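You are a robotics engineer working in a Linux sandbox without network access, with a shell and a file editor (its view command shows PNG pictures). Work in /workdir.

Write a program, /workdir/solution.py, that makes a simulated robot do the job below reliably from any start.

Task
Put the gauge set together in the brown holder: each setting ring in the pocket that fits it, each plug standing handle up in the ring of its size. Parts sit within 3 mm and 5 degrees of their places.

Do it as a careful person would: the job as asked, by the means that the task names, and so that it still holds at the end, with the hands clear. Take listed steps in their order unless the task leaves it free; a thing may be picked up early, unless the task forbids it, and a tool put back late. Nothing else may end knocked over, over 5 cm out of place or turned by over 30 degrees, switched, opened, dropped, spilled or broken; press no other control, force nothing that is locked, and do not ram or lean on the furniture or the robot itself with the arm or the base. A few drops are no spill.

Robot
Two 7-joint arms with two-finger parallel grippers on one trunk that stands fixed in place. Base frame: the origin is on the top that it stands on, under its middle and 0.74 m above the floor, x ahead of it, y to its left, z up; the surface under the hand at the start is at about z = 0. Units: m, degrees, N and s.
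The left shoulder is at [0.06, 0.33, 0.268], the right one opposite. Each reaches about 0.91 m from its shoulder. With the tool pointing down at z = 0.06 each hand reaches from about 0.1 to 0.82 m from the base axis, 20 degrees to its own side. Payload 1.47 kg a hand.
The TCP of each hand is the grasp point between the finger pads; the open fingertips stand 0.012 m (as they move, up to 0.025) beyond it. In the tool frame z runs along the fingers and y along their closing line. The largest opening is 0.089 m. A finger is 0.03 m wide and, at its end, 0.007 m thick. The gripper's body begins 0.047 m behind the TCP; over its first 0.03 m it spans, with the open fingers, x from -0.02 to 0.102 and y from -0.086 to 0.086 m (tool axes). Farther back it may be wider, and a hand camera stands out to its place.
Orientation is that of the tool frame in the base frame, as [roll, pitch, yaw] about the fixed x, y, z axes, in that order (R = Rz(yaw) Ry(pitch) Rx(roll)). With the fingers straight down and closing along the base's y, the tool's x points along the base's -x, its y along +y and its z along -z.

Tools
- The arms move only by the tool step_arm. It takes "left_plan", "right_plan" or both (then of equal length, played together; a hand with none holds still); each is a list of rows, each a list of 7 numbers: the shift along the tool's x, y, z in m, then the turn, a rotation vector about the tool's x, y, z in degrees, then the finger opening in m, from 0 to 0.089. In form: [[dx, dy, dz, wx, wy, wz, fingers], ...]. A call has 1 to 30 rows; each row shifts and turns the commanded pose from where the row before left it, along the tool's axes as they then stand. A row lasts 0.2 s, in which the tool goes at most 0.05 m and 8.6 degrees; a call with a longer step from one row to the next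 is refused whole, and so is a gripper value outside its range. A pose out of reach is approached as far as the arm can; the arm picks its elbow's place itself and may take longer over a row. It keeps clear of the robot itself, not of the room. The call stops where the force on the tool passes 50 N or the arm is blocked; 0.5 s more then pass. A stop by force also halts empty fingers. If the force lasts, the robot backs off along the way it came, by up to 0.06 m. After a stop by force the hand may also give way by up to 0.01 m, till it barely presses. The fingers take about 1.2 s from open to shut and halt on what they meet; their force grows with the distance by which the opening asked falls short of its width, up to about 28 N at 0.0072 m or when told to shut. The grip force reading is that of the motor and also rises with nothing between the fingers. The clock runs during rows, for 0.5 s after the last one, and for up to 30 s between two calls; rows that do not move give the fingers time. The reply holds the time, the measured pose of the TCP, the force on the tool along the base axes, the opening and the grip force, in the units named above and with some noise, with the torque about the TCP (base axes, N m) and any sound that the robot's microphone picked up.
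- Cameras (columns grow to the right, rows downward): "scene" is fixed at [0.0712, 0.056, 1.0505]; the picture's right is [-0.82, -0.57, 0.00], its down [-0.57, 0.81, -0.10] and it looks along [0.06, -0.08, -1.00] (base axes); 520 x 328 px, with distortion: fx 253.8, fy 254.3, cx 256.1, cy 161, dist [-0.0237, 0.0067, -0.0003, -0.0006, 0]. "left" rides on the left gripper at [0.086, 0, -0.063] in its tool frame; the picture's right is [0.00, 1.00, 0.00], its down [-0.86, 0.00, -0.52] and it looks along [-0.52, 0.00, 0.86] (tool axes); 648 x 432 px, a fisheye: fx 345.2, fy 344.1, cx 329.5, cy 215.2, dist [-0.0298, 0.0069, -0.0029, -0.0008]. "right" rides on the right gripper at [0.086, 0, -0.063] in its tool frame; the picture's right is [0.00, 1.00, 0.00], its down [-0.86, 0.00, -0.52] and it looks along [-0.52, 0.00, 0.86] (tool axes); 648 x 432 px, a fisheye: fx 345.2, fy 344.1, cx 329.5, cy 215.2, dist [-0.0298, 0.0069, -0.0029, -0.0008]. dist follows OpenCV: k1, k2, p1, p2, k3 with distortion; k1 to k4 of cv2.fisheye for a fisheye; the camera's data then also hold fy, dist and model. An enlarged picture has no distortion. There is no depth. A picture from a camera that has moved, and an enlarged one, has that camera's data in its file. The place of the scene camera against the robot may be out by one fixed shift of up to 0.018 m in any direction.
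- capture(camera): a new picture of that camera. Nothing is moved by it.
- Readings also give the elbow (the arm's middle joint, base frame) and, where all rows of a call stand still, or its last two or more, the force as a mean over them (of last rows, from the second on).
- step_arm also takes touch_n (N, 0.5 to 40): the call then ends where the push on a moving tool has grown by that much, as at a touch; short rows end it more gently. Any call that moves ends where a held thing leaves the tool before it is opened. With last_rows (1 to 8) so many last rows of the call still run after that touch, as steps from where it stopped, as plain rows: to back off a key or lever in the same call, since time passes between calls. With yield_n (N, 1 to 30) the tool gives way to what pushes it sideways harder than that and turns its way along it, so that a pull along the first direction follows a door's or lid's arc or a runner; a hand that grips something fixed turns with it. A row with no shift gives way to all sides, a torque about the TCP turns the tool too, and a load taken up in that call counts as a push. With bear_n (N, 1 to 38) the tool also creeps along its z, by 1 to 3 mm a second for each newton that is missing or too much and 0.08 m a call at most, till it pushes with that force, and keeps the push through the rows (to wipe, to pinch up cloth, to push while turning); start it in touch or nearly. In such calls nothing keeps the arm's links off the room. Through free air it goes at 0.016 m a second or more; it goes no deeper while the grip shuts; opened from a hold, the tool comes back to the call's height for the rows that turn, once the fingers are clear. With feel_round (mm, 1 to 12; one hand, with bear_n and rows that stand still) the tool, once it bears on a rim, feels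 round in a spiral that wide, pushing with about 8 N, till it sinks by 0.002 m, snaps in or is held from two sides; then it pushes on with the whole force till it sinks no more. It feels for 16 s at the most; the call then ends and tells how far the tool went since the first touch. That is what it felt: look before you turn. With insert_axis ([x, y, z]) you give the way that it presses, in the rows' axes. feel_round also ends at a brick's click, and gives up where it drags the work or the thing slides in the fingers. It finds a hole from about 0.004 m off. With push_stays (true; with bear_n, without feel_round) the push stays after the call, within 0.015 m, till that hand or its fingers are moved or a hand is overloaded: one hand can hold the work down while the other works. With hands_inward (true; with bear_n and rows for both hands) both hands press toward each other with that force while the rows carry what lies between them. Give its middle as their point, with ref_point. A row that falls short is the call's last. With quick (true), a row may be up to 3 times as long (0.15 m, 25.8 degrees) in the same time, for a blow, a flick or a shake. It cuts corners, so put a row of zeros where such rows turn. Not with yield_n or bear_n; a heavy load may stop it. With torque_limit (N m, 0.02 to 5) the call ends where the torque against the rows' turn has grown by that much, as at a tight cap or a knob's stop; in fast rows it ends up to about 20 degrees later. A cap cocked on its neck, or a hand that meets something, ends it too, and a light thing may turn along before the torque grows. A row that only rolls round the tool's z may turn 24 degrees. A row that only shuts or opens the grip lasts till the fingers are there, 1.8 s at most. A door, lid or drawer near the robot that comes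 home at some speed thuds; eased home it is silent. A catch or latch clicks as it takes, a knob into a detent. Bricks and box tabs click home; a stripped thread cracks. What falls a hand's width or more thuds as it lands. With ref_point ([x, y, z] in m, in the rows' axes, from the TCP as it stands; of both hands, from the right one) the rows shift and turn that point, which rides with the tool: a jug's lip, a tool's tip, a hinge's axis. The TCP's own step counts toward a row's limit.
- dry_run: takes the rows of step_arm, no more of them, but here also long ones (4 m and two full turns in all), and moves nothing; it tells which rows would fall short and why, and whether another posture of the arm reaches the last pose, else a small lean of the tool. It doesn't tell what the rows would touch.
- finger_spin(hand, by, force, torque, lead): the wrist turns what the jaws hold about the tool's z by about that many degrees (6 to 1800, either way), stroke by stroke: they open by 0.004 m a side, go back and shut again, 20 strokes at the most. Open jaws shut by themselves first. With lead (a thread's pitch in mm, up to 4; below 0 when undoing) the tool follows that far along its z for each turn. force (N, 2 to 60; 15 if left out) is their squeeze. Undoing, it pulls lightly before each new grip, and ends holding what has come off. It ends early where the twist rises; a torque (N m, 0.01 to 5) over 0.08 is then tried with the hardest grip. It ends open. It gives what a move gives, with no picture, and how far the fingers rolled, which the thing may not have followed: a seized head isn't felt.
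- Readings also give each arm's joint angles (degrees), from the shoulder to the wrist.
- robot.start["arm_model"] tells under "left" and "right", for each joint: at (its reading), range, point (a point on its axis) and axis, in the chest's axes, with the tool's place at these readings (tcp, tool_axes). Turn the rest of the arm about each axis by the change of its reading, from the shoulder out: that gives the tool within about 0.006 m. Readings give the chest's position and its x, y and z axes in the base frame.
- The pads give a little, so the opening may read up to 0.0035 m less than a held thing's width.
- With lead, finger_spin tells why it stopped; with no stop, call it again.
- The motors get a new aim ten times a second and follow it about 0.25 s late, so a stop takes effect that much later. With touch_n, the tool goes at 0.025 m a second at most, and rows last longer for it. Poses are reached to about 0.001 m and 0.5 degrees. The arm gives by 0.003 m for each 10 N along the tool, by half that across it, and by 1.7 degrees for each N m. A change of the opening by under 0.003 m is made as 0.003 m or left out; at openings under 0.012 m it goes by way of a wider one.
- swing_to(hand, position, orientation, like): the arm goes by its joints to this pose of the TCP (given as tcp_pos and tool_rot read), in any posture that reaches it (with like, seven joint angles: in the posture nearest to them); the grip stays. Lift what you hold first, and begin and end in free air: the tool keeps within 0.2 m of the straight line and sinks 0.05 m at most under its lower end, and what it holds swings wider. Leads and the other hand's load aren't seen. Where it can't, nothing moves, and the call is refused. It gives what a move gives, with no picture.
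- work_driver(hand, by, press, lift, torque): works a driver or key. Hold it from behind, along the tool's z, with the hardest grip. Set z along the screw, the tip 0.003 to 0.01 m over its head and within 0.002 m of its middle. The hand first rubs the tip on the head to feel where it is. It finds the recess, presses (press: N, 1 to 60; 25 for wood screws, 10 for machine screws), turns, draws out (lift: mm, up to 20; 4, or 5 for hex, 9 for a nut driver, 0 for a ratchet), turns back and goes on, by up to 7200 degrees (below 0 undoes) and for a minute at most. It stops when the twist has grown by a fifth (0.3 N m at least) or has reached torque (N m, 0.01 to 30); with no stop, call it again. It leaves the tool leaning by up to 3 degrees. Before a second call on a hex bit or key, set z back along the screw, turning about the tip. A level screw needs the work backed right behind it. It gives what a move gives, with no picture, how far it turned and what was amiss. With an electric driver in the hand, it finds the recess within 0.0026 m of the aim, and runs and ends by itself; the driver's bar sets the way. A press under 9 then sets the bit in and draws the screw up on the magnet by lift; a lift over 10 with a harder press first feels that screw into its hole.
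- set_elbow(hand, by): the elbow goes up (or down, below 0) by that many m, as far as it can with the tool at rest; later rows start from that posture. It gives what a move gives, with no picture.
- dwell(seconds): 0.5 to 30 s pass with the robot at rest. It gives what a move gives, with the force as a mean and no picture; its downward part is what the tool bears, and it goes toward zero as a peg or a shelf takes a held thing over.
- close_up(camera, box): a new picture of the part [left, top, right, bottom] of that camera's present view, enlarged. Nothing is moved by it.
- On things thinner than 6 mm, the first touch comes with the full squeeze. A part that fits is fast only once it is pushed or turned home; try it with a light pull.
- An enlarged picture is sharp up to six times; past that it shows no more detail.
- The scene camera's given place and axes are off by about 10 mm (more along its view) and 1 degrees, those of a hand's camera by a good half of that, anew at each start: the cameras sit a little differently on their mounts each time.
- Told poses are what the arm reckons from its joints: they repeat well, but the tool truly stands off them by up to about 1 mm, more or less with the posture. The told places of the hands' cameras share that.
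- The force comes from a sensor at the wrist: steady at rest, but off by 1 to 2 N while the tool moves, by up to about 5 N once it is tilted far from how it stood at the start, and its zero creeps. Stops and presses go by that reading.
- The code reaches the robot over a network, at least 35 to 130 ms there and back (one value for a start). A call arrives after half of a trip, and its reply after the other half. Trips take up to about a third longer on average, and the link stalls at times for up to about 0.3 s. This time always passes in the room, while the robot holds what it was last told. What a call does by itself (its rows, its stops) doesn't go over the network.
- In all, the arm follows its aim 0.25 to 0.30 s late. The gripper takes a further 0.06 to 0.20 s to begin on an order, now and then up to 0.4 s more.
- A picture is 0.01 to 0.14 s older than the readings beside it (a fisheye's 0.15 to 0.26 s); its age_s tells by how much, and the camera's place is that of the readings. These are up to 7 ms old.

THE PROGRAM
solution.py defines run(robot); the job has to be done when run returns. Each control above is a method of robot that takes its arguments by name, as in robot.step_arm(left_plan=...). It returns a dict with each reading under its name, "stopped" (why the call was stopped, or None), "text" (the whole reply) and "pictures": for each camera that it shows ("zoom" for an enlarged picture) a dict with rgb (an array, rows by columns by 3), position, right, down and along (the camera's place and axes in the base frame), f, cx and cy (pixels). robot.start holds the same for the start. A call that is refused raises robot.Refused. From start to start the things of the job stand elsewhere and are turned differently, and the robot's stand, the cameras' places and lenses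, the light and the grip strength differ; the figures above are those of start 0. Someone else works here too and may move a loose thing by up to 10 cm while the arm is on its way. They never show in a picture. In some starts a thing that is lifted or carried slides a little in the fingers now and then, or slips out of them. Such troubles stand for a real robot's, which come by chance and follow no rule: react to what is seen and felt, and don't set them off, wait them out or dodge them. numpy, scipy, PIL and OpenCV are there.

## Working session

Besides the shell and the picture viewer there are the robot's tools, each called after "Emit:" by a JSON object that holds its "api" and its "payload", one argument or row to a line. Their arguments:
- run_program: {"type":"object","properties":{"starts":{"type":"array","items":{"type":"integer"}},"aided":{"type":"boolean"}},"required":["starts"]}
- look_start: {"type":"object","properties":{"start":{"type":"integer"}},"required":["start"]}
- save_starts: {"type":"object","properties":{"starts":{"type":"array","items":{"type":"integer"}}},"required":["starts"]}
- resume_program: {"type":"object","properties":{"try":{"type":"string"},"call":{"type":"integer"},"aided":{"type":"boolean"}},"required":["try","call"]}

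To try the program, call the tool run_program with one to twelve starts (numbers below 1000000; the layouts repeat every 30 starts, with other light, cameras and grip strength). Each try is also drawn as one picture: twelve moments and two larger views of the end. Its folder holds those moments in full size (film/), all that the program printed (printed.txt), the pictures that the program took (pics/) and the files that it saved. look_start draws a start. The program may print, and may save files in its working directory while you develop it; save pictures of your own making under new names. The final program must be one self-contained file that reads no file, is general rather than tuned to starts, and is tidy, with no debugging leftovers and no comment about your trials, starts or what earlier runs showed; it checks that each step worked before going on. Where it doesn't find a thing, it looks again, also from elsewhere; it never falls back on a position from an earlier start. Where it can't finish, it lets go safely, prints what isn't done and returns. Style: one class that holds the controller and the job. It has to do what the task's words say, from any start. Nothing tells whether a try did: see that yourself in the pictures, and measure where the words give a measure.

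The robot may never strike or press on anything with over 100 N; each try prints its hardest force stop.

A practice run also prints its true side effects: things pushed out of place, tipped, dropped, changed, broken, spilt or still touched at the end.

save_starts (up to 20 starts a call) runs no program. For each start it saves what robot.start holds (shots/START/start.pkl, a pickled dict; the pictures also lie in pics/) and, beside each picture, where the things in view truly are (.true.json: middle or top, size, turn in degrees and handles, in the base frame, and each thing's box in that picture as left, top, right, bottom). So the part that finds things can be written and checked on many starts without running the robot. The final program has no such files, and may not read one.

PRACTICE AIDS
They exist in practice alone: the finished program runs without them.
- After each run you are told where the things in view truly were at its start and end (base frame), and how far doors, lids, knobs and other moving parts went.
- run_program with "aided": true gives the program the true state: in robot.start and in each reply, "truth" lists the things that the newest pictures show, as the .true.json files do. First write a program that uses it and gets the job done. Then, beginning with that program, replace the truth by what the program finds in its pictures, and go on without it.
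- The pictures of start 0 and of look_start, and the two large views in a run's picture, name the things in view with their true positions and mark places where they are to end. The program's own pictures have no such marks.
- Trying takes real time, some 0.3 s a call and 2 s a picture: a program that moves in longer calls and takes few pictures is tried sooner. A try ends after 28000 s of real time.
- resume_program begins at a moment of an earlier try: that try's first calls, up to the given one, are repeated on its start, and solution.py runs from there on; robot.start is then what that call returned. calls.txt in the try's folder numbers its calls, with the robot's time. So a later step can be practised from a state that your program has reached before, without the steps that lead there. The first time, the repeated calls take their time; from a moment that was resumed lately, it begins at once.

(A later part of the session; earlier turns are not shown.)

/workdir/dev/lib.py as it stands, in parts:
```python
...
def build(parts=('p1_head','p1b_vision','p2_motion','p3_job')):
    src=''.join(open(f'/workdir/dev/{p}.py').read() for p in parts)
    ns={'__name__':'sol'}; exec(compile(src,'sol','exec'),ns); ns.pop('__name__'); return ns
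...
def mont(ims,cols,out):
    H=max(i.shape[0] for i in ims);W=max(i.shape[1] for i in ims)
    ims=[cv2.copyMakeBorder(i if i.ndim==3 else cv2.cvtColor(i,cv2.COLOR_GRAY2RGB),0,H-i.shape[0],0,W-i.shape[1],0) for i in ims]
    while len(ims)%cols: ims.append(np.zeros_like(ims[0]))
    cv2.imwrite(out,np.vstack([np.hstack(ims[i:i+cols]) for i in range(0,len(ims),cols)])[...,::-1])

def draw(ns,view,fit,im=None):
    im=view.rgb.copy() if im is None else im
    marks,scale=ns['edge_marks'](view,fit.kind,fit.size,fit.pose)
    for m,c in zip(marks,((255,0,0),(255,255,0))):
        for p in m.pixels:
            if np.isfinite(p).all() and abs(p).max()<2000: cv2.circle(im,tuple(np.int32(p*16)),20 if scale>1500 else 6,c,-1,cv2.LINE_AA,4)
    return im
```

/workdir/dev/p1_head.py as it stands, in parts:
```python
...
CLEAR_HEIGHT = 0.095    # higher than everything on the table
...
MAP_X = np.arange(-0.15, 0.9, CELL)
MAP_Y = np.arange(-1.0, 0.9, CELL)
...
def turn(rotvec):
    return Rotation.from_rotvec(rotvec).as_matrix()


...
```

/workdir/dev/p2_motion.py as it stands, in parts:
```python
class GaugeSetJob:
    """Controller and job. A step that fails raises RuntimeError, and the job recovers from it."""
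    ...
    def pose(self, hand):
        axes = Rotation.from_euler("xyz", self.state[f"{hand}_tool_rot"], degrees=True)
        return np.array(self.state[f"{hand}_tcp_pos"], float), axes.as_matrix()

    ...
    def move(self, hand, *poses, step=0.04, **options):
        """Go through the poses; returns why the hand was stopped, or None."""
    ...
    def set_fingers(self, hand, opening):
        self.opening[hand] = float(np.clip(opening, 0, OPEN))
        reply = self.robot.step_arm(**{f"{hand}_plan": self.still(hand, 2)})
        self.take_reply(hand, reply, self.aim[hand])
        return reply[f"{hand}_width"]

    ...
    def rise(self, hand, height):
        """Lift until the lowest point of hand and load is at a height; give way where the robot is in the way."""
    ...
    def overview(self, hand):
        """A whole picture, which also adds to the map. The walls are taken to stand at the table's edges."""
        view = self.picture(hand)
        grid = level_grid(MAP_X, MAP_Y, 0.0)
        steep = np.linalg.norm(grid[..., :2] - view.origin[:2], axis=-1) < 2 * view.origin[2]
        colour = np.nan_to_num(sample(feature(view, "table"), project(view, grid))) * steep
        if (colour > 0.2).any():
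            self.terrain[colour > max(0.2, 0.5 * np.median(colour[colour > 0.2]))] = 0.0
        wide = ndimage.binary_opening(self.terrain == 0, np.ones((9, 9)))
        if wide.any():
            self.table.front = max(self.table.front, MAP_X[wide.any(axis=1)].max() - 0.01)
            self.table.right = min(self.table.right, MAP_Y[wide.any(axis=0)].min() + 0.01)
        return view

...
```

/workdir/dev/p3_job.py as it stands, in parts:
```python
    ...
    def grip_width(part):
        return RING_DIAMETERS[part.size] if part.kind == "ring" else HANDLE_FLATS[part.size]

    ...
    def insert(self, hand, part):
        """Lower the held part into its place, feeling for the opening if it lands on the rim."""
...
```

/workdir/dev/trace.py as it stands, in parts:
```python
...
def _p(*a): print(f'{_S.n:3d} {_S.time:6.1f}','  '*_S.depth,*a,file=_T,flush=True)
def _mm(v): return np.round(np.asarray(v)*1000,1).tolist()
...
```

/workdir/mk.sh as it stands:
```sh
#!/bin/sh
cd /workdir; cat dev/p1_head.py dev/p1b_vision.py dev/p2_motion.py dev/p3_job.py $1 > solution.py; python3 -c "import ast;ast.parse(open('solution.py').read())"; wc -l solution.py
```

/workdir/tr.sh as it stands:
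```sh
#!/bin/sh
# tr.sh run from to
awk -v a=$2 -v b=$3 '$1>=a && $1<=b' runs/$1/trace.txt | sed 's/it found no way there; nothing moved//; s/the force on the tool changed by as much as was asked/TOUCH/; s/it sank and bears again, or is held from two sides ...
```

View /workdir/tmp/a.png

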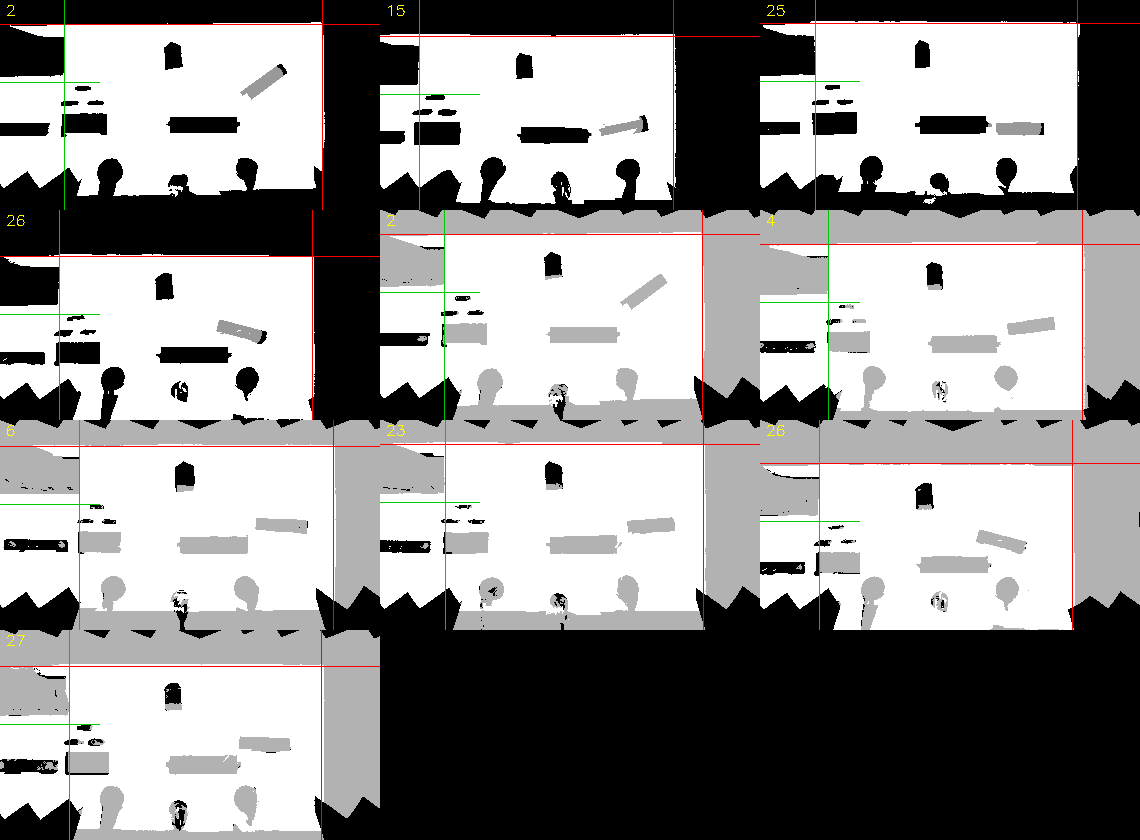

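```bash
cd /workdir; cat > dev/ed.py <<'E'
def sub(path,old,new,cnt=1):
    s=open(path).read()
    assert s.count(old)>=1,(path,old)
    assert cnt!=1 or s.count(old)==1,(path,old,s.count(old))
    open(path,'w').write(s.replace(old,new))
def between(path,a,b,new):
    s=open(path).read(); i=s.index(a); k=s.index(b,i)
    open(path,'w').write(s[:i]+new+s[k:])
h='dev/p1_head.py'; v='dev/p1b_vision.py'; m='dev/p2_motion.py'; j='dev/p3_job.py'
E
python3 - <<'E'
exec(open('dev/ed.py').read())
sub(m,'''        if wide.any():
            self.table.front = max(self.table.front, MAP_X[wide.any(axis=1)].max() - 0.01)
            self.table.right = min(self.table.right, MAP_Y[wide.any(axis=0)].min() + 0.01)
''','''        table = self.table
        table.front = np.max(MAP_X[wide.any(axis=1)] - 0.01, initial=table.front)
        table.right = np.min(MAP_Y[wide.any(axis=0)] + 0.01, initial=table.right)
        far_strip = wide[np.abs(table.front - 0.16 - MAP_X) < 0.04]
        table.left = np.max(MAP_Y[far_strip.all(axis=0)] - 0.01, initial=table.left)
''')
E
cat > dev/drop.py <<'E'

_carry=GaugeSetJob.carry
def _drop_carry(self,hand,foot):
    part=self.load[hand]
    if not hasattr(self,'rng'): self.rng=np.random.default_rng(int(abs(self.pockets[0,1]+self.mount['left'][0])*1e6))
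    if not getattr(part,'dropped',False) and part.kind in DROP:
        part.dropped=True
        mode=self.rng.choice(3)
        self.rise(hand, CLEAR_HEIGHT)
        if mode==2: _carry(self,hand,foot+np.r_[self.rng.normal(0,0.008,2),0])
        if mode==1: _carry(self,hand,(foot+self.pose(hand)[0])/2*[1,1,0]+[0.04,0,0])
        p,a=self.aim[hand]
        self.move(hand,(p,a@turn([0,self.rng.normal(0,0.15),0])))
        self.set_fingers(hand, self.grip_width(part)+0.012); self.set_fingers(hand,0)
        _p('TEST DROP',mode,_mm(self.pose(hand)[0]))
        raise RuntimeError('test drop')
    return _carry(self,hand,foot)
GaugeSetJob.carry=_drop_carry
DROP=('plug',)
E
./mk.sh "dev/trace.py dev/drop.py"; for s in 2 26 15 25; do echo == $s; grep -c . runs/014_start$s/trace.txt; grep -h "REFUSED\|dry \|sits -> False\|SLID\|!!" runs/014_start$s/trace.txt | sed 's/ size \[[^]]*\]//' | cut -c1-190; done
```

```text
1530 solution.py
== 2
221
249  289.4    measure_grip -> [SLID 0.69 0.82] ring2 q0.82 sh[0.96 1.  ] at [275.5, -100.4, 94.8] tilt 1.7 err [0.5, 0.3, -0.2] true tilt 0 grip [-0.9, -0.8, 31.6] axis [ 2.  -0.2]
303  359.0    measure_grip -> [SLID 0.72 0.81] ring4 q0.81 sh[0.98 0.96] at [275.9, -244.9, 94.3] tilt 0.9 err [1.0, -0.8, -0.7] true tilt 0 grip [0.7, 1.2, 33.5] axis [-14.   -0.2]
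== 26
236
200  224.7    measure_grip -> [SLID 0.76 0.85] ring0 q0.85 sh[1.   0.96] at [175.4, 61.9, 93.1] tilt 2.3 err [0.3, -1.7, -0.9] true tilt 0 grip [-2.0, -0.2, 33.5] axis [2.4 0.1]
210  238.1    sits -> False off [-1.0, 2.1, 3.4]
235  265.4    measure_grip -> [SLID 0.69 0.79] ring1 q0.79 sh[0.85 1.  ] at [174.9, 11.6, 29.5] tilt 2.1 err [-0.0, 1.3, -0.5] true tilt 0 grip [-1.3, 0.1, 33.0] axis [ 2.  -0.2]
259  299.0    measure_grip -> [SLID 0.77 0.85] ring2 q0.85 sh[0.98 1.  ] at [174.8, -50.5, 94.6] tilt 1.5 err [0.8, 1.3, -0.4] true tilt 0 grip [-1.1, 0.0, 31.9] axis [1.4 0.1]
272  313.6    REFUSED swing_to it found no way there; nothing moved [0.08  0.167 0.17 ] [  31.  -35.   33.  154. -158.  -59.  -72.]
274  317.6    REFUSED swing_to it found no way there; nothing moved [0.08  0.167 0.17 ] [  31.  -35.   33.  154. -158.  -59.  -72.]
286  337.6    dry left hand would fall short: row 2, 3, 4, 5, 6, 7 (row 2: joint 1 at its end (1 is at the shoulder); short by 0.006 m and 1.0 degrees; another posture of the arm reaches the
289  339.4    REFUSED swing_to it found no way there; nothing moved [ 0.176 -0.119  0.169] [ 66.  32.  15.  84. 172. -65. -23.]
294  345.4    measure_grip -> [SLID 0.69 0.78] ring3 q0.78 sh[0.88 1.  ] at [175.3, -118.5, 94.4] tilt 1.4 err [0.4, -0.3, -0.6] true tilt 0 grip [-0.1, -0.2, 29.9] axis [1.4 0. ]
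307  377.7    REFUSED swing_to it found no way there; nothing moved [0.196 0.294 0.169] [ -28.  -38.   26.  157. -162.  -59.  118.]
309  380.2    REFUSED swing_to it found no way there; nothing moved [0.196 0.294 0.169] [ -28.  -38.   26.  157. -162.  -59.  118.]
311  386.4    REFUSED swing_to it found no way there; nothing moved [0.196 0.294 0.169] [ -28.  -38.   26.  157. -162.  -59.  118.]
474  605.6    sits -> False off [1.8, -1.0, 3.8]
== 15
266
138  163.9    REFUSED swing_to it found no way there; nothing moved [0.052 0.206 0.156] [110. -67.  -1. 173.  -9.  87. 151.]
140  165.9    REFUSED swing_to it found no way there; nothing moved [0.052 0.206 0.156] [110. -67.  -1. 173.  -9.  87. 151.]
142  171.2    REFUSED swing_to it found no way there; nothing moved [0.052 0.206 0.156] [110. -67.  -1. 173.  -9.  87. 151.]
223  249.8    sits -> False off [2.7, -0.7, 3.8]
230  256.1    sits -> False off [1.9, 1.1, 4.8]
264  294.8    REFUSED swing_to it found no way there; nothing moved [0.057 0.211 0.171] [  46.  -45.   24.  161. -161.  -63.  129.]
266  296.5    REFUSED swing_to it found no way there; nothing moved [0.057 0.211 0.171] [  46.  -45.   24.  161. -161.  -63.  129.]
268  300.9    REFUSED swing_to it found no way there; nothing moved [0.057 0.211 0.171] [  46.  -45.   24.  161. -161.  -63.  129.]
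269  300.9    REFUSED swing_to it found no way there; nothing moved [0.057 0.211 0.171] [ 136.  -45.  -23.  161.  162.  -63. -127.]
271  304.0    REFUSED swing_to it found no way there; nothing moved [0.057 0.211 0.171] [ 136.  -45.  -23.  161.  162.  -63. -127.]
273  311.0    REFUSED swing_to it found no way there; nothing moved [0.057 0.211 0.171] [ 136.  -45.  -23.  161.  162.  -63. -127.]
274  311.0    REFUSED swing_to it found no way there; nothing moved [0.074 0.194 0.174] [  73.  -19.   -2.  150. -173.  -62.   23.]
276  314.7    REFUSED swing_to it found no way there; nothing moved [0.074 0.194 0.174] [  73.  -19.   -2.  150. -173.  -62.   23.]
278  318.5    REFUSED swing_to it found no way there; nothing moved [0.074 0.194 0.174] [  73.  -19.   -2.  150. -173.  -62.   23.]
280  322.2    REFUSED swing_to it found no way there; nothing moved [0.04  0.194 0.174] [110. -18.   1. 150. 173. -62. -21.]
282  329.6    REFUSED swing_to it found no way there; nothing moved [0.04  0.194 0.174] [110. -18.   1. 150. 173. -62. -21.]
283  329.6    REFUSED swing_to it found no way there; nothing moved [0.064 0.188 0.174] [ 35. -74.  40. 164.  31. 100. -30.]
285  332.4    REFUSED swing_to it found no way there; nothing moved [0.064 0.188 0.174] [ 35. -74.  40. 164.  31. 100. -30.]
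287  335.9    REFUSED swing_to it found no way there; nothing moved [0.064 0.188 0.174] [ 35. -74.  40. 164.  31. 100. -30.]
329  391.9    measure_grip -> [SLID 0.68 0.77] ring3 q0.77 sh[0.85 1.  ] at [223.7, -18.4, 29.0] tilt 1.3 err [-1.2, 0.4, -0.0] true tilt 0 grip [-0.3, 0.1, 29.5] axis [1.4 0.3]
349  421.6    !! the left hand did not arrive: stopped in row 5 (left hand): the held thing left the tool; the commanded pose is now the measured one
376  451.8    measure_grip -> [SLID 0.61 0.71] ring4 q0.71 sh[0.88 0.71] at [225.7, -93.1, 96.1] tilt 0.8 err [-1.3, -0.2, 0.1] true tilt 0 grip [-0.2, -0.5, 29.3] axis [ 0.9 -0. ]
503  619.5    measure_grip -> [SLID 0.85 0.94] plug4 q0.94 sh[0.98 1.  ] at [225.8, -91.4, 96.3] tilt 1.6 err [-1.2, -0.3, 1.2] true tilt 0 grip [-0.3, 0.1, 64.7] axis [ 1.3 -0.3]
== 25
222
250  277.6    measure_grip -> [SLID 0.71 0.79] ring2 q0.79 sh[1.   0.79] at [274.0, -49.8, 94.8] tilt 1.4 err [-0.9, -1.6, -0.2] true tilt 0 grip [-0.5, -0.7, 31.8] axis [1.3 0. ]
279  319.5    measure_grip -> [SLID 0.65 0.77] ring3 q0.77 sh[0.85 0.96] at [274.2, -116.4, 28.5] tilt 1.4 err [-0.7, 1.4, -0.5] true tilt 0 grip [-0.8, 0.5, 29.8] axis [ 1.3 -0.1]
```

Emit:
{"api": "run_program", "payload": {
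  "starts": [7,12],
  "aided": true
}}

```text
start 7: the program ran to its end; ended at 1841 s after 1734 calls; force stops 0; side effects: none; picture: runs/015_start7/film.png
truly, at the start (base frame, m): setting ring middle [0.143, -0.059, 0.009], turned -161.0 degrees; setting plug middle [0.351, -0.471, 0.043], turned -104.0 degrees; setting ring middle [0.425, -0.085, 0.009], turned 104.0 degrees; setting plug middle [0.327, -0.568, 0.043], turned -104.0 degrees; setting ring middle [0.412, -0.258, 0.009], turned 51.0 degrees; setting plug middle [0.362, -0.426, 0.043], turned -104.0 degrees; setting ring middle [0.387, -0.178, 0.009], turned 89.0 degrees; setting plug middle [0.543, -0.334, 0.035], turned 178.0 degrees; setting ring middle [0.231, 0.227, 0.009], turned -63.0 degrees; setting plug middle [0.566, -0.219, 0.035], turned 31.0 degrees; gauge stand middle [0.339, -0.519, 0.012], turned -104.0 degrees; stock tub middle [0.6, -0.025, 0.03], turned -87.0 degrees; inner link middle [0.39, 0.35, 0.015], turned -94.0 degrees; outer plate middle [0.315, 0.349, 0.022], turned -90.0 degrees; outer plate middle [0.255, 0.349, 0.022], turned -90.0 degrees
truly, at the end (base frame, m): setting ring middle [0.275, -0.036, 0.021], turned -145.0 degrees; setting plug middle [0.275, -0.036, 0.047], turned 29.0 degrees; setting ring middle [0.275, -0.091, 0.021], turned 104.0 degrees; setting plug middle [0.275, -0.091, 0.047], turned 134.0 degrees; setting ring middle [0.276, -0.152, 0.021], turned 83.0 degrees; setting plug middle [0.276, -0.152, 0.047], turned 106.0 degrees; setting ring middle [0.274, -0.219, 0.021], turned 48.0 degrees; setting plug middle [0.274, -0.219, 0.047], turned -148.0 degrees; setting ring middle [0.275, -0.292, 0.021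], turned -77.0 degrees; setting plug middle [0.275, -0.292, 0.047], turned 15.0 degrees
Trouble with the 8 mm plug: test drop.
Trouble with the 12 mm plug: test drop.
Trouble with the 16 mm plug: test drop.
Trouble with the 20 mm plug: test drop.
Trouble with the 25 mm plug: the right hand did not arrive: stopped in row 5 (right hand): the held thing left the tool; the commanded pose is now the measured one.
All rings and plugs are in place.

start 12: the program ran to its end; ended at 1043 s after 867 calls; force stops 0; side effects: none; picture: runs/015_start12/film.png
truly, at the start (base frame, m): setting ring middle [0.193, -0.245, 0.009], turned -5.0 degrees; setting plug middle [0.357, -0.464, 0.043], turned -96.0 degrees; setting ring middle [0.43, 0.188, 0.009], turned -137.0 degrees; setting plug middle [0.346, -0.563, 0.043], turned -96.0 degrees; setting ring middle [0.457, -0.164, 0.009], turned -87.0 degrees; setting plug middle [0.362, -0.418, 0.043], turned -96.0 degrees; setting ring middle [0.152, 0.046, 0.009], turned -27.0 degrees; setting plug middle [0.359, -0.302, 0.035], turned 60.0 degrees; setting ring middle [0.261, 0.187, 0.009], turned -103.0 degrees; setting plug middle [0.508, -0.311, 0.035], turned 88.0 degrees; inner link middle [0.39, 0.35, 0.015], turned -94.0 degrees; outer plate middle [0.315, 0.349, 0.022], turned -90.0 degrees; inner link middle [0.46, 0.41, 0.015], turned -88.0 degrees; outer plate middle [0.255, 0.349, 0.022], turned -90.0 degrees; stock tub middle [0.6, -0.025, 0.03], turned -87.0 degrees; plate rest middle [0.285, 0.405, 0.01], turned -90.0 degrees
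truly, at the end (base frame, m): setting ring middle [0.274, -0.036, 0.021], turned 22.0 degrees; setting plug middle [0.425, -0.514, 0.007], turned 25.0 degrees; setting ring middle [0.275, -0.091, 0.021], turned 169.0 degrees; setting plug middle [0.275, -0.091, 0.047], turned 0.0 degrees; setting ring middle [0.275, -0.152, 0.021], turned -105.0 degrees; setting plug middle [0.353, -0.244, 0.008], turned 27.0 degrees; setting ring middle [0.275, -0.218, 0.021], turned -26.0 degrees; setting plug middle [0.275, -0.218, 0.047], turned 131.0 degrees; setting ring middle [0.276, -0.293, 0.021], turned -89.0 degrees; setting plug middle [0.182, -0.354, 0.011], turned 124.0 degrees
 as the tool got.
Trouble with the 8 mm plug: the right hand did not arrive: stopped in row 19 (right hand): the force on the tool changed by as much as was asked; the commanded pose now lies on the row's line, as far along as the tool got.
Trouble with the 8 mm plug: the right hand did not arrive: stopped in row 17 (right hand): the force on the tool changed by as much as was asked; the commanded pose now lies on the row's line, as far along as the tool got.
Trouble with the 8 mm plug: the right hand did not arrive: stopped in row 17 (right hand): the force on the tool changed by as much as was asked; the commanded pose now lies on the row's line, as far along as the tool got.
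Trouble with the 12 mm plug: test drop.
Trouble with the 12 mm plug: the right hand did not arrive: stopped in row 7 (right hand): the force on the tool changed by as much as was asked; the commanded pose now lies on the row's line, as far along as the tool got.
Trouble with the 16 mm plug: test drop.
Trouble with the 16 mm plug: the left hand did not arrive: stopped in row 18 (left hand): the force on the tool changed by as much as was asked; the commanded pose now lies on the row's line, as far along as the tool got.
Trouble with the 16 mm plug: the right hand did not arrive: stopped in row 18 (right hand): the force on the tool changed by as much as was asked; the commanded pose now lies on the row's line, as far along as the tool got.
Trouble with the 16 mm plug: the left hand did not arrive: stopped in row 18 (left hand): the force on the tool changed by as much as was asked; the commanded pose now lies on the row's line, as far along as the tool got.
Trouble with the 16 mm plug: the right hand did not arrive: stopped in row 18 (right hand): the force on the tool changed by as much as was asked; the commanded pose now lies on the row's line, as far along as the tool got.
Trouble with the 16 mm plug: the left hand did not arrive: stopped in row 18 (left hand): the force on the tool changed by as much as was asked; the commanded pose now lies on the row's line, as far along as the tool got.
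Trouble with the 20 mm plug: test drop.
Trouble with the 25 mm plug: test drop.
Trouble with the 25 mm plug: no hand can reach it.
Trouble with the 25 mm plug: no hand can reach it.
Trouble with the 25 mm plug: no hand can reach it.
Trouble with the 25 mm plug: no hand can reach it.
Trouble with the 25 mm plug: no hand can reach it.
Not in place: the 8 mm plug, the 16 mm plug, the 25 mm plug.
```

```bash
cd /workdir; n=$(grep "assemble the 8 mm plug" runs/015_start12/trace.txt | head -1 | awk '{print $1}'); ./tr.sh 015_start12 $n 900 200 | grep -v "evidence\|recover\|sight_seat" | awk '!/ measure plug/ || /q0\.[6-9]/' | head -120
```

```text
352  422.5    measure ring4 q0.76 sh[0.98 0.92] at [275.4, -291.7, 12.1] tilt 0.0 err [-0.6, 1.3, 0.1] true tilt 0
352  422.5    sits -> True off [-0.1, 0.3, 0.1]
352  422.5  assemble the 8 mm plug
358  428.2    measure plug0 q0.97 sh[0.98 1.  ] at [356.8, -463.6, 8.6] tilt 0.0 err [-0.2, 0.4, 0.6] true tilt 0
360  431.7    step_arm right {'touch_n': 4} [356.6, -463.5, 73.7] F [0.2, -0.4, 1.0] w 0.0441  [] 
361  431.7    measure plug0 q0.98 sh[1. 1.] at [356.8, -463.5, 8.2] tilt 0.0 err [-0.2, 0.5, 0.2] true tilt 0
362  433.4    pick -> right cost 0.6 direct True q [ -22.  -10.   -2.  158.   -0.   33. -108.] w 0.0141 grip [-0.1, 0.0, 65.5]
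366  437.7    step_arm right {} [357.8, -463.4, 160.5] F [0.3, -0.5, 0.7] w 0.0258  ['heard: thud'] 
367  439.1    TEST DROP 0 [357.8, -463.4, 160.5]
367  439.1    !! test drop
368  440.9  assemble the 8 mm plug
368  440.9    search [ 0.35859854 -0.45626592  0.09537294]
373  444.9      inspect plug 0.86 [284.9, -303.4, 54.0] [0. 0. 1.]
379  449.4      inspect plug 1.53 [378.4, -462.8, 12.0] [ 0.3 -1.   0. ]
386  455.6      inspect plug 1.42 [355.7, -610.4, 12.0] [-0.3  1.   0. ]
394  462.2        measure plug0 q0.72 sh[0.9] at [346.7, -604.8, 6.4] tilt 11.0 err [7.2, -43.6, -2.2] true tilt 0
394  462.2        measure plug1 q0.71 sh[0.85] at [336.5, -603.8, 4.7] tilt 18.6 err [1.5, -43.3, -5.1] true tilt 0
394  462.2        measure plug3 q0.64 sh[0.77] at [335.0, -610.9, -3.1] tilt 17.3 err [-0.8, -46.4, -12.6] true tilt 0
394  462.2      inspect plug 1.46 [414.7, -502.8, 12.0] [-0.5  0.9  0. ]
402  468.1        measure plug0 q0.95 sh[0.92 1.  ] at [439.3, -544.4, 11.6] tilt 90.2 err [-0.5, 1.4, 4.5] true tilt 90
402  468.1        measure plug1 q0.94 sh[0.92 1.  ] at [439.1, -544.4, 11.4] tilt 90.0 err [-0.6, 1.4, 4.5] true tilt 90
402  468.1        measure plug2 q0.94 sh[0.92 1.  ] at [439.8, -543.7, 14.3] tilt 89.1 err [0.2, 2.1, 7.8] true tilt 90
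402  468.1        measure plug3 q0.94 sh[0.92 1.  ] at [438.9, -544.5, 9.9] tilt 89.3 err [-0.8, 1.3, 3.4] true tilt 90
402  468.1        measure plug4 q0.92 sh[0.88 1.  ] at [439.1, -544.2, 11.7] tilt 89.5 err [-0.6, 1.5, 5.0] true tilt 90
408  477.0    measure plug0 q0.93 sh[0.92 1.  ] at [437.8, -543.7, 14.5] tilt 90.2 err [-1.9, 2.1, 7.3] true tilt 90
410  482.1    step_arm right {'touch_n': 4} [412.9, -487.1, 50.0] F [0.5, -0.3, 2.0] w 0.0437  17 (right hand): TOUCH [] 
410  482.1    !! the right hand did not arrive: stopped in row 17 (right hand): TOUCH; the commanded pose now lies on the row's line, as far along as the tool got
412  483.7  assemble the 8 mm plug
418  491.9    measure plug0 q0.95 sh[0.92 1.  ] at [438.0, -543.7, 12.4] tilt 89.9 err [-1.7, 2.1, 5.4] true tilt 90
420  497.0    step_arm right {'touch_n': 4} [412.3, -487.8, 50.3] F [0.4, -0.2, 1.6] w 0.0437  17 (right hand): TOUCH [] 
420  497.0    !! the right hand did not arrive: stopped in row 17 (right hand): TOUCH; the commanded pose now lies on the row's line, as far along as the tool got
422  498.7  assemble the 8 mm plug
429  510.5    measure plug0 q0.94 sh[1. 1.] at [439.1, -544.2, 6.8] tilt 88.9 err [-0.6, 1.6, 0.5] true tilt 90
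431  516.1    step_arm right {'touch_n': 4} [416.3, -492.3, 40.0] F [2.0, -0.6, 2.0] w 0.0437  19 (right hand): TOUCH [] 
431  516.1    !! the right hand did not arrive: stopped in row 19 (right hand): TOUCH; the commanded pose now lies on the row's line, as far along as the tool got
433  518.0  assemble the 8 mm plug
440  527.1    measure plug0 q0.95 sh[0.92 1.  ] at [438.0, -543.9, 11.3] tilt 89.8 err [-1.8, 1.8, 4.4] true tilt 90
442  532.2    step_arm right {'touch_n': 4} [412.9, -487.5, 49.4] F [0.3, -0.1, 1.6] w 0.0437  17 (right hand): TOUCH [] 
442  532.2    !! the right hand did not arrive: stopped in row 17 (right hand): TOUCH; the commanded pose now lies on the row's line, as far along as the tool got
444  533.9  assemble the 8 mm plug
450  542.2    measure plug0 q0.95 sh[0.92 1.  ] at [438.3, -543.6, 11.6] tilt 90.1 err [-1.5, 2.1, 4.5] true tilt 90
452  547.3    step_arm right {'touch_n': 4} [412.0, -487.3, 49.2] F [0.1, 0.0, 1.8] w 0.0437  17 (right hand): TOUCH [] 
452  547.3    !! the right hand did not arrive: stopped in row 17 (right hand): TOUCH; the commanded pose now lies on the row's line, as far along as the tool got
454  549.0  assemble the 12 mm plug
457  551.0    REFUSED swing_to  [ 0.345 -0.563  0.205] [-40. -18.   0. 139.   0.  59.  56.]
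462  556.7    measure plug1 q0.95 sh[0.98 1.  ] at [345.7, -561.6, 7.8] tilt 0.0 err [-0.3, 1.4, -0.2] true tilt 0
464  560.4    step_arm right {'touch_n': 4} [345.7, -561.4, 73.0] F [0.3, -0.7, 0.9] w 0.0437  [] 
465  560.4    measure plug1 q0.97 sh[1. 1.] at [345.8, -561.6, 8.7] tilt 0.0 err [-0.2, 1.4, 0.7] true tilt 0
466  562.1    pick -> right cost 2.4 direct True q [-40.  -3.   1. 149.   0.  34.  56.] w 0.0144 grip [0.4, -0.2, 64.3]
470  566.7    carry -> True q [-12. -32.  13. 157.   9.  54.  38.]
472  569.1    step_arm right {} [351.5, -326.1, 159.3] F [0.2, -0.6, 1.1] w 0.0262  ['heard: thud'] 
473  570.7    TEST DROP 1 [351.5, -326.0, 159.3]
473  570.7    !! test drop
474  572.5  assemble the 12 mm plug
474  572.5    search [ 0.35453754 -0.32892346  0.09511937]
479  576.7      inspect plug 0.86 [434.4, -523.8, 12.0] [ 0.5 -0.9  0. ]
485  581.7      inspect plug 1.32 [360.6, -302.9, 12.0] [ 0.5 -0.9  0. ]
493  587.5      inspect plug 1.30 [342.9, -274.1, 12.0] [-0.7  0.7  0. ]
500  593.7      inspect plug 1.46 [353.2, -327.6, 54.0] [0. 0. 1.]
508  599.6        measure plug0 q0.71 sh[0.9  0.67] at [354.5, -328.9, 1.2] tilt 0.0 err [-0.5, 1.1, 1.2] true tilt 0
508  599.6        measure plug1 q0.68 sh[0.86 0.58] at [354.7, -330.0, 0.3] tilt 0.0 err [-0.3, 0.0, 0.3] true tilt 0
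508  599.6        measure plug2 q0.67 sh[0.83 0.54] at [355.0, -331.6, -1.0] tilt 0.0 err [0.0, -1.6, -1.0] true tilt 0
516  605.5        measure plug0 q0.91 sh[1. 1.] at [355.0, -329.3, 1.5] tilt 0.0 err [-0.0, 0.7, 1.5] true tilt 0
516  605.5        measure plug1 q0.96 sh[1. 1.] at [354.0, -330.2, 0.4] tilt 0.0 err [-1.0, -0.2, 0.4] true tilt 0
516  605.5        measure plug2 q0.95 sh[1. 1.] at [352.8, -331.2, -0.9] tilt 0.0 err [-2.2, -1.2, -0.9] true tilt 0
516  605.5        measure plug3 q0.89 sh[0.98 1.  ] at [351.6, -332.3, -2.2] tilt 0.0 err [-3.4, -2.3, -2.2] true tilt 0
516  605.5        measure plug4 q0.79 sh[0.98 1.  ] at [350.3, -333.4, -3.6] tilt 0.0 err [-4.8, -3.4, -3.6] true tilt 0
522  610.6    measure plug1 q0.96 sh[1. 1.] at [354.1, -330.1, 0.5] tilt 0.0 err [-0.9, -0.1, 0.5] true tilt 0
524  613.7    step_arm right {'touch_n': 4} [354.3, -329.8, 93.7] F [0.5, -0.8, 1.1] w 0.0448  7 (right hand): TOUCH [] 
524  613.7    !! the right hand did not arrive: stopped in row 7 (right hand): TOUCH; the commanded pose now lies on the row's line, as far along as the tool got
526  615.0  assemble the 12 mm plug
532  623.2    measure plug1 q0.83 sh[0.88 1.  ] at [354.1, -331.9, 4.1] tilt 0.0 err [-0.9, -1.9, 4.1] true tilt 0
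534  627.1    step_arm right {'touch_n': 4} [354.2, -334.7, 69.3] F [0.3, -0.8, 1.0] w 0.0448  [] 
535  627.1    measure plug1 q0.75 sh[0.83 1.  ] at [354.5, -331.9, 3.0] tilt 0.0 err [-0.5, -1.9, 3.0] true tilt 0
537  630.0    pick -> right cost 5.9 direct True q [  -7.   14.  -12.  134. -152.  -40. -129.] w 0.0144 grip [14.4, -0.2, 63.9]
541  634.8    carry -> True q [  21.    4.   13.  127. -161.  -51.  -99.]
542  634.8    measure_grip -> [SLID 0.70 0.87] plug1 q0.87 sh[0.98 1.  ] at [273.1, -87.0, 93.0] tilt 2.4 err [-1.3, 0.7, 1.0] true tilt 0 grip [11.2, 0.2, 67.6] axis [-12.7   0.2]
542  634.8    measure ring1 q0.91 sh[1.   0.92] at [274.3, -89.6, 12.0] tilt 0.0 err [-0.7, 1.4, 0.0] true tilt 0
542  634.8    sits -> True off [-1.1, 1.1, 0.0]
544  636.6    measure_grip -> [firm 0.89 0.90] plug1 q0.89 sh[0.96 1.  ] at [274.1, -89.5, 42.6] tilt 0.2 err [-0.9, 0.5, 1.6] true tilt 2 grip [11.4, 0.2, 67.5] axis [-12.7   0.2]
546  641.5    step_arm right {'touch_n': 3} [276.7, -92.6, 86.7] F [0.2, -0.7, 0.3] w 0.0144  15 (right hand): TOUCH [] 
547  650.7    step_arm right {'feel_round': 4} [275.0, -92.5, 82.0] F [0.0, 0.1, 1.0] w 0.0144  5 (right hand): SANK [] 
547  650.7    insert -> foot 13.7
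552  655.5    measure plug1 q0.97 sh[1. 1.] at [274.1, -90.5, 12.9] tilt 0.0 err [-0.9, 0.5, 0.9] true tilt 0
552  655.5    sits -> True off [-1.3, 0.2, 0.9]
552  655.5  assemble the 16 mm plug
558  663.2    measure plug2 q0.97 sh[1. 1.] at [361.1, -417.3, 8.4] tilt 0.0 err [0.1, 0.7, 0.4] true tilt 0
560  666.7    step_arm right {'touch_n': 4} [361.2, -417.3, 72.9] F [0.4, -0.4, 1.2] w 0.0448  [] 
561  666.7    measure plug2 q0.97 sh[1. 1.] at [361.2, -417.3, 8.7] tilt 0.0 err [0.2, 0.7, 0.7] true tilt 0
562  668.6    pick -> right cost 0.8 direct True q [ -14.  -13.   -2.  160.   -1.   33. -100.] w 0.0152 grip [0.1, 0.2, 64.2]
566  672.6    carry -> True q [  -0.  -29.    9.  156.    5.   53. -100.]
569  676.9    TEST DROP 1 [358.5, -284.6, 158.9]
569  676.9    !! test drop
570  678.7  assemble the 16 mm plug
570  678.7    search [ 0.36220971 -0.29875173  0.09637121]
575  683.1      inspect plug 0.92 [287.2, -221.3, 54.0] [0. 0. 1.]
581  687.2      inspect plug 1.72 [353.4, -293.7, 54.0] [0. 0. 1.]
589  693.9        measure plug0 q0.83 sh[0.98 1.  ] at [361.0, -297.8, 4.3] tilt 0.0 err [2.0, 4.2, 4.3] true tilt 0
589  693.9        measure plug1 q0.88 sh[1. 1.] at [360.4, -299.0, 3.2] tilt 0.0 err [1.4, 3.0, 3.2] true tilt 0
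589  693.9        measure plug2 q0.94 sh[1. 1.] at [359.6, -300.5, 1.8] tilt 0.0 err [0.6, 1.5, 1.8] true tilt 0
589  693.9        measure plug3 q0.97 sh[1. 1.] at [358.9, -301.9, 0.6] tilt 0.0 err [-0.1, 0.1, 0.6] true tilt 0
589  693.9        measure plug4 q0.96 sh[1. 1.] at [358.1, -303.5, -0.7] tilt 0.0 err [-0.9, -1.5, -0.7] true tilt 0
589  693.9      inspect plug 1.64 [342.3, -227.0, 12.0] [-0.5  0.9  0. ]
597  699.2        measure plug0 q0.62 sh[0.45 1.  ] at [368.7, -271.3, 19.5] tilt 92.5 err [0.3, 4.1, 10.0] true tilt 90
597  699.2        measure plug1 q0.76 sh[0.76 1.  ] at [369.1, -274.3, 12.0] tilt 96.2 err [-0.0, 0.6, 0.2] true tilt 90
597  699.2        measure plug3 q0.64 sh[0.6 1. ] at [368.5, -274.3, 6.0] tilt 89.1 err [-0.3, 0.9, -1.5] true tilt 90
597  699.2        measure plug4 q0.78 sh[0.85 1.  ] at [368.5, -274.3, 7.0] tilt 90.5 err [-0.4, 0.8, -1.3] true tilt 90
597  699.2      inspect plug 1.36 [369.2, -326.0, 12.0] [ 0.5 -0.9  0. ]
604  704.9      inspect plug 1.19 [368.0, -252.5, 12.0] [ 0.7 -0.7  0. ]
612  709.9        measure plug0 q0.78 sh[0.67 0.94] at [370.9, -272.8, 17.3] tilt 90.4 err [2.4, 2.6, 9.1] true tilt 90
612  709.9        measure plug1 q0.78 sh[0.75 0.94] at [370.2, -273.1, 15.2] tilt 90.4 err [1.8, 2.3, 6.9] true tilt 90
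612  709.9        measure plug2 q0.82 sh[0.71 1.  ] at [369.9, -273.3, 14.1] tilt 90.3 err [1.5, 2.1, 5.9] true tilt 90
612  709.9        measure plug3 q0.81 sh[0.75 1.  ] at [369.2, -273.6, 12.3] tilt 90.4 err [0.9, 1.8, 4.0] true tilt 90
612  709.9        measure plug4 q0.77 sh[0.71 1.  ] at [370.8, -272.8, 15.9] tilt 90.1 err [2.2, 2.5, 7.8] true tilt 90
619  721.0    measure plug2 q0.96 sh[0.92 1.  ] at [367.9, -274.4, 12.8] tilt 90.4 err [-0.4, 1.1, 4.5] true tilt 90
621  726.4    step_arm left {'touch_n': 4} [341.3, -219.2, 46.3] F [0.1, -0.8, 0.5] w 0.0452  18 (left hand): TOUCH [] 
621  726.4    !! the left hand did not arrive: stopped in row 18 (left hand): TOUCH; the commanded pose now lies on the row's line, as far along as the tool got
623  728.0  assemble the 16 mm plug
630  739.6    measure plug2 q0.94 sh[0.92 1.  ] at [366.5, -273.6, 13.6] tilt 90.4 err [-1.8, 1.9, 5.3] true tilt 90
632  744.9    step_arm right {'touch_n': 4} [340.1, -217.5, 46.2] F [0.1, 0.5, 2.7] w 0.0448  18 (right hand): TOUCH [] 
```

```bash
cd /workdir; cat > tmp/show.py <<'E'
import sys; sys.path.insert(0,'dev')
from lib import *
ns=build(); globals().update(ns)
run=sys.argv[1]; L=pickle.load(open(f'runs/{run}/log.pkl','rb')); ims=[]
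for n in map(int,sys.argv[2:]):
    v=[v for v in L['views'] if v.n==n][0]
    im=draw(ns,v,v.fit) if hasattr(v,'fit') else v.rgb.copy()
    im=cv2.resize(im,None,fx=420/im.shape[0],fy=420/im.shape[0]); cv2.putText(im,str(n),(5,15),0,0.5,(255,255,0)); ims.append(im)
mont(ims,3 if max(i.shape[1] for i in ims)<430 else 2,'tmp/a.png')
E
python3 tmp/show.py 015_start12 402 408 429 597 619 630; ls runs/015_start12/film; ./tr.sh 015_start12 740 900 200 | grep -v "evidence\|recover\|sight_seat" | awk '!/ measure plug/ || /q0\.[6-9]/' | head -50
```

```text
00_0s.png
01_42s.png
02_78s.png
03_132s.png
04_181s.png
05_256s.png
06_355s.png
07_491s.png
08_677s.png
09_796s.png
10_934s.png
11_1043s.png
740  889.4    measure plug4 q0.98 sh[1. 1.] at [507.0, -310.6, 0.6] tilt 0.0 err [-1.0, 0.4, 0.6] true tilt 0
742  893.3    step_arm right {'touch_n': 4} [507.0, -310.7, 65.7] F [0.1, -0.4, 1.3] w 0.0456  [] 
743  893.3    measure plug4 q0.97 sh[1. 1.] at [507.0, -310.5, 0.6] tilt 0.0 err [-1.0, 0.5, 0.6] true tilt 0
744  895.0    pick -> right cost 1.4 direct True q [ 26.  12. -23. 133.   8.  36.  29.] w 0.016 grip [-0.0, -0.4, 65.1]
748  899.5    carry -> True q [ 23. -50. -13. 167. -11.  63.  50.]
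751  903.7    TEST DROP 2 [284.6, -290.1, 160.2]
751  903.7    !! test drop
752  905.5  assemble the 25 mm plug
752  905.5    search [ 0.27202018 -0.28258174  0.09674568]
757  910.0      inspect plug 0.98 [201.1, -350.3, 12.0] [1.  0.3 0. ]
763  915.0        measure plug0 q0.69 sh[0.67 1.  ] at [206.1, -331.6, 23.0] tilt 93.8 err [-1.1, -1.8, 9.6] true tilt 95
763  915.0        measure plug1 q0.76 sh[0.83 1.  ] at [206.0, -331.0, 21.9] tilt 94.9 err [-0.9, -1.3, 8.0] true tilt 95
763  915.0        measure plug2 q0.77 sh[0.83 1.  ] at [206.8, -329.4, 10.8] tilt 91.5 err [-0.2, 0.1, -1.1] true tilt 95
763  915.0        measure plug3 q0.81 sh[0.88 1.  ] at [206.7, -329.1, 9.0] tilt 90.7 err [-0.2, 0.3, -2.4] true tilt 95
763  915.0        measure plug4 q0.81 sh[0.88 1.  ] at [206.7, -329.0, 7.5] tilt 89.9 err [-0.2, 0.4, -3.4] true tilt 95
767  920.2        REFUSED swing_to  [ 0.177 -0.377  0.156] [ -21.  -66.  -13.  172.   -3.   86. -144.]
769  926.7        REFUSED swing_to  [ 0.177 -0.377  0.156] [ -21.  -66.  -13.  172.   -3.   86. -144.]
770  926.7        REFUSED swing_to  [ 0.177 -0.377  0.156] [ 28. -32. -47. 154. 166. -60.  56.]
772  929.7        REFUSED swing_to  [ 0.177 -0.377  0.156] [ 28. -32. -47. 154. 166. -60.  56.]
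774  934.4        REFUSED swing_to  [ 0.177 -0.377  0.156] [ 28. -32. -47. 154. 166. -60.  56.]
775  934.4        REFUSED swing_to  [ 0.177 -0.377  0.156] [ -32.  -18.   -3.  153. -174.  -59.   22.]
777  935.4        REFUSED swing_to  [ 0.177 -0.377  0.156] [ -32.  -18.   -3.  153. -174.  -59.   22.]
779  942.7        REFUSED swing_to  [ 0.177 -0.377  0.156] [ -32.  -18.   -3.  153. -174.  -59.   22.]
780  942.7        REFUSED swing_to  [ 0.182 -0.366  0.156] [-17. -65.  12. 172.   3.  86. 146.]
782  943.7        REFUSED swing_to  [ 0.182 -0.366  0.156] [-17. -65.  12. 172.   3.  86. 146.]
784  947.8        REFUSED swing_to  [ 0.182 -0.366  0.156] [-17. -65.  12. 172.   3.  86. 146.]
785  947.8        REFUSED swing_to  [ 0.194 -0.36   0.152] [ -52.  -36.   24.  160. -163.  -55.  118.]
787  948.9        REFUSED swing_to  [ 0.194 -0.36   0.152] [ -52.  -36.   24.  160. -163.  -55.  118.]
789  952.8        REFUSED swing_to  [ 0.194 -0.36   0.152] [ -52.  -36.   24.  160. -163.  -55.  118.]
790  952.8        REFUSED swing_to  [ 0.195 -0.368  0.152] [ -60.  -37.   27.  159. -161.  -56.  132.]
792  954.5        REFUSED swing_to  [ 0.195 -0.368  0.152] [ -60.  -37.   27.  159. -161.  -56.  132.]
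794  956.0        REFUSED swing_to  [ 0.195 -0.368  0.152] [ -60.  -37.   27.  159. -161.  -56.  132.]
800  965.9        measure plug0 q0.69 sh[0.75 0.75] at [212.0, -336.6, 19.4] tilt 90.9 err [6.2, -8.2, 7.9] true tilt 95
800  965.9        measure plug2 q0.62 sh[0.79 0.62] at [212.6, -336.8, 18.9] tilt 92.1 err [6.1, -7.9, 6.6] true tilt 95
800  965.9        measure plug3 q0.65 sh[1.   0.58] at [210.4, -334.4, 12.8] tilt 91.4 err [3.9, -5.4, 1.0] true tilt 95
800  965.9        measure plug4 q0.65 sh[0.83 0.62] at [209.3, -333.2, 10.7] tilt 91.9 err [3.0, -4.3, -1.5] true tilt 95
803  968.2        REFUSED swing_to  [ 0.177 -0.377  0.156] [ -21.  -66.  -13.  172.   -3.   86. -145.]
805  969.9        REFUSED swing_to  [ 0.177 -0.377  0.156] [ -21.  -66.  -13.  172.   -3.   86. -145.]
807  973.8        REFUSED swing_to  [ 0.177 -0.377  0.156] [ -21.  -66.  -13.  172.   -3.   86. -145.]
808  973.8        REFUSED swing_to  [ 0.177 -0.377  0.156] [ 28. -32. -47. 154. 166. -60.  56.]
810  974.7        REFUSED swing_to  [ 0.177 -0.377  0.156] [ 28. -32. -47. 154. 166. -60.  56.]
812  979.5        REFUSED swing_to  [ 0.177 -0.377  0.156] [ 28. -32. -47. 154. 166. -60.  56.]
813  979.5        REFUSED swing_to  [ 0.177 -0.377  0.156] [ -32.  -18.   -3.  153. -174.  -59.   21.]
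815  980.5        REFUSED swing_to  [ 0.177 -0.377  0.156] [ -32.  -18.   -3.  153. -174.  -59.   21.]
817  987.9        REFUSED swing_to  [ 0.177 -0.377  0.156] [ -32.  -18.   -3.  153. -174.  -59.   21.]
818  987.9        REFUSED swing_to  [ 0.182 -0.366  0.156] [-18. -65.  12. 172.   3.  86. 146.]
820  988.9        REFUSED swing_to  [ 0.182 -0.366  0.156] [-18. -65.  12. 172.   3.  86. 146.]
822  993.1        REFUSED swing_to  [ 0.182 -0.366  0.156] [-18. -65.  12. 172.   3.  86. 146.]
823  993.1        REFUSED swing_to  [ 0.194 -0.361  0.152] [ -52.  -36.   24.  160. -163.  -55.  118.]
825  994.1        REFUSED swing_to  [ 0.194 -0.361  0.152] [ -52.  -36.   24.  160. -163.  -55.  118.]
```

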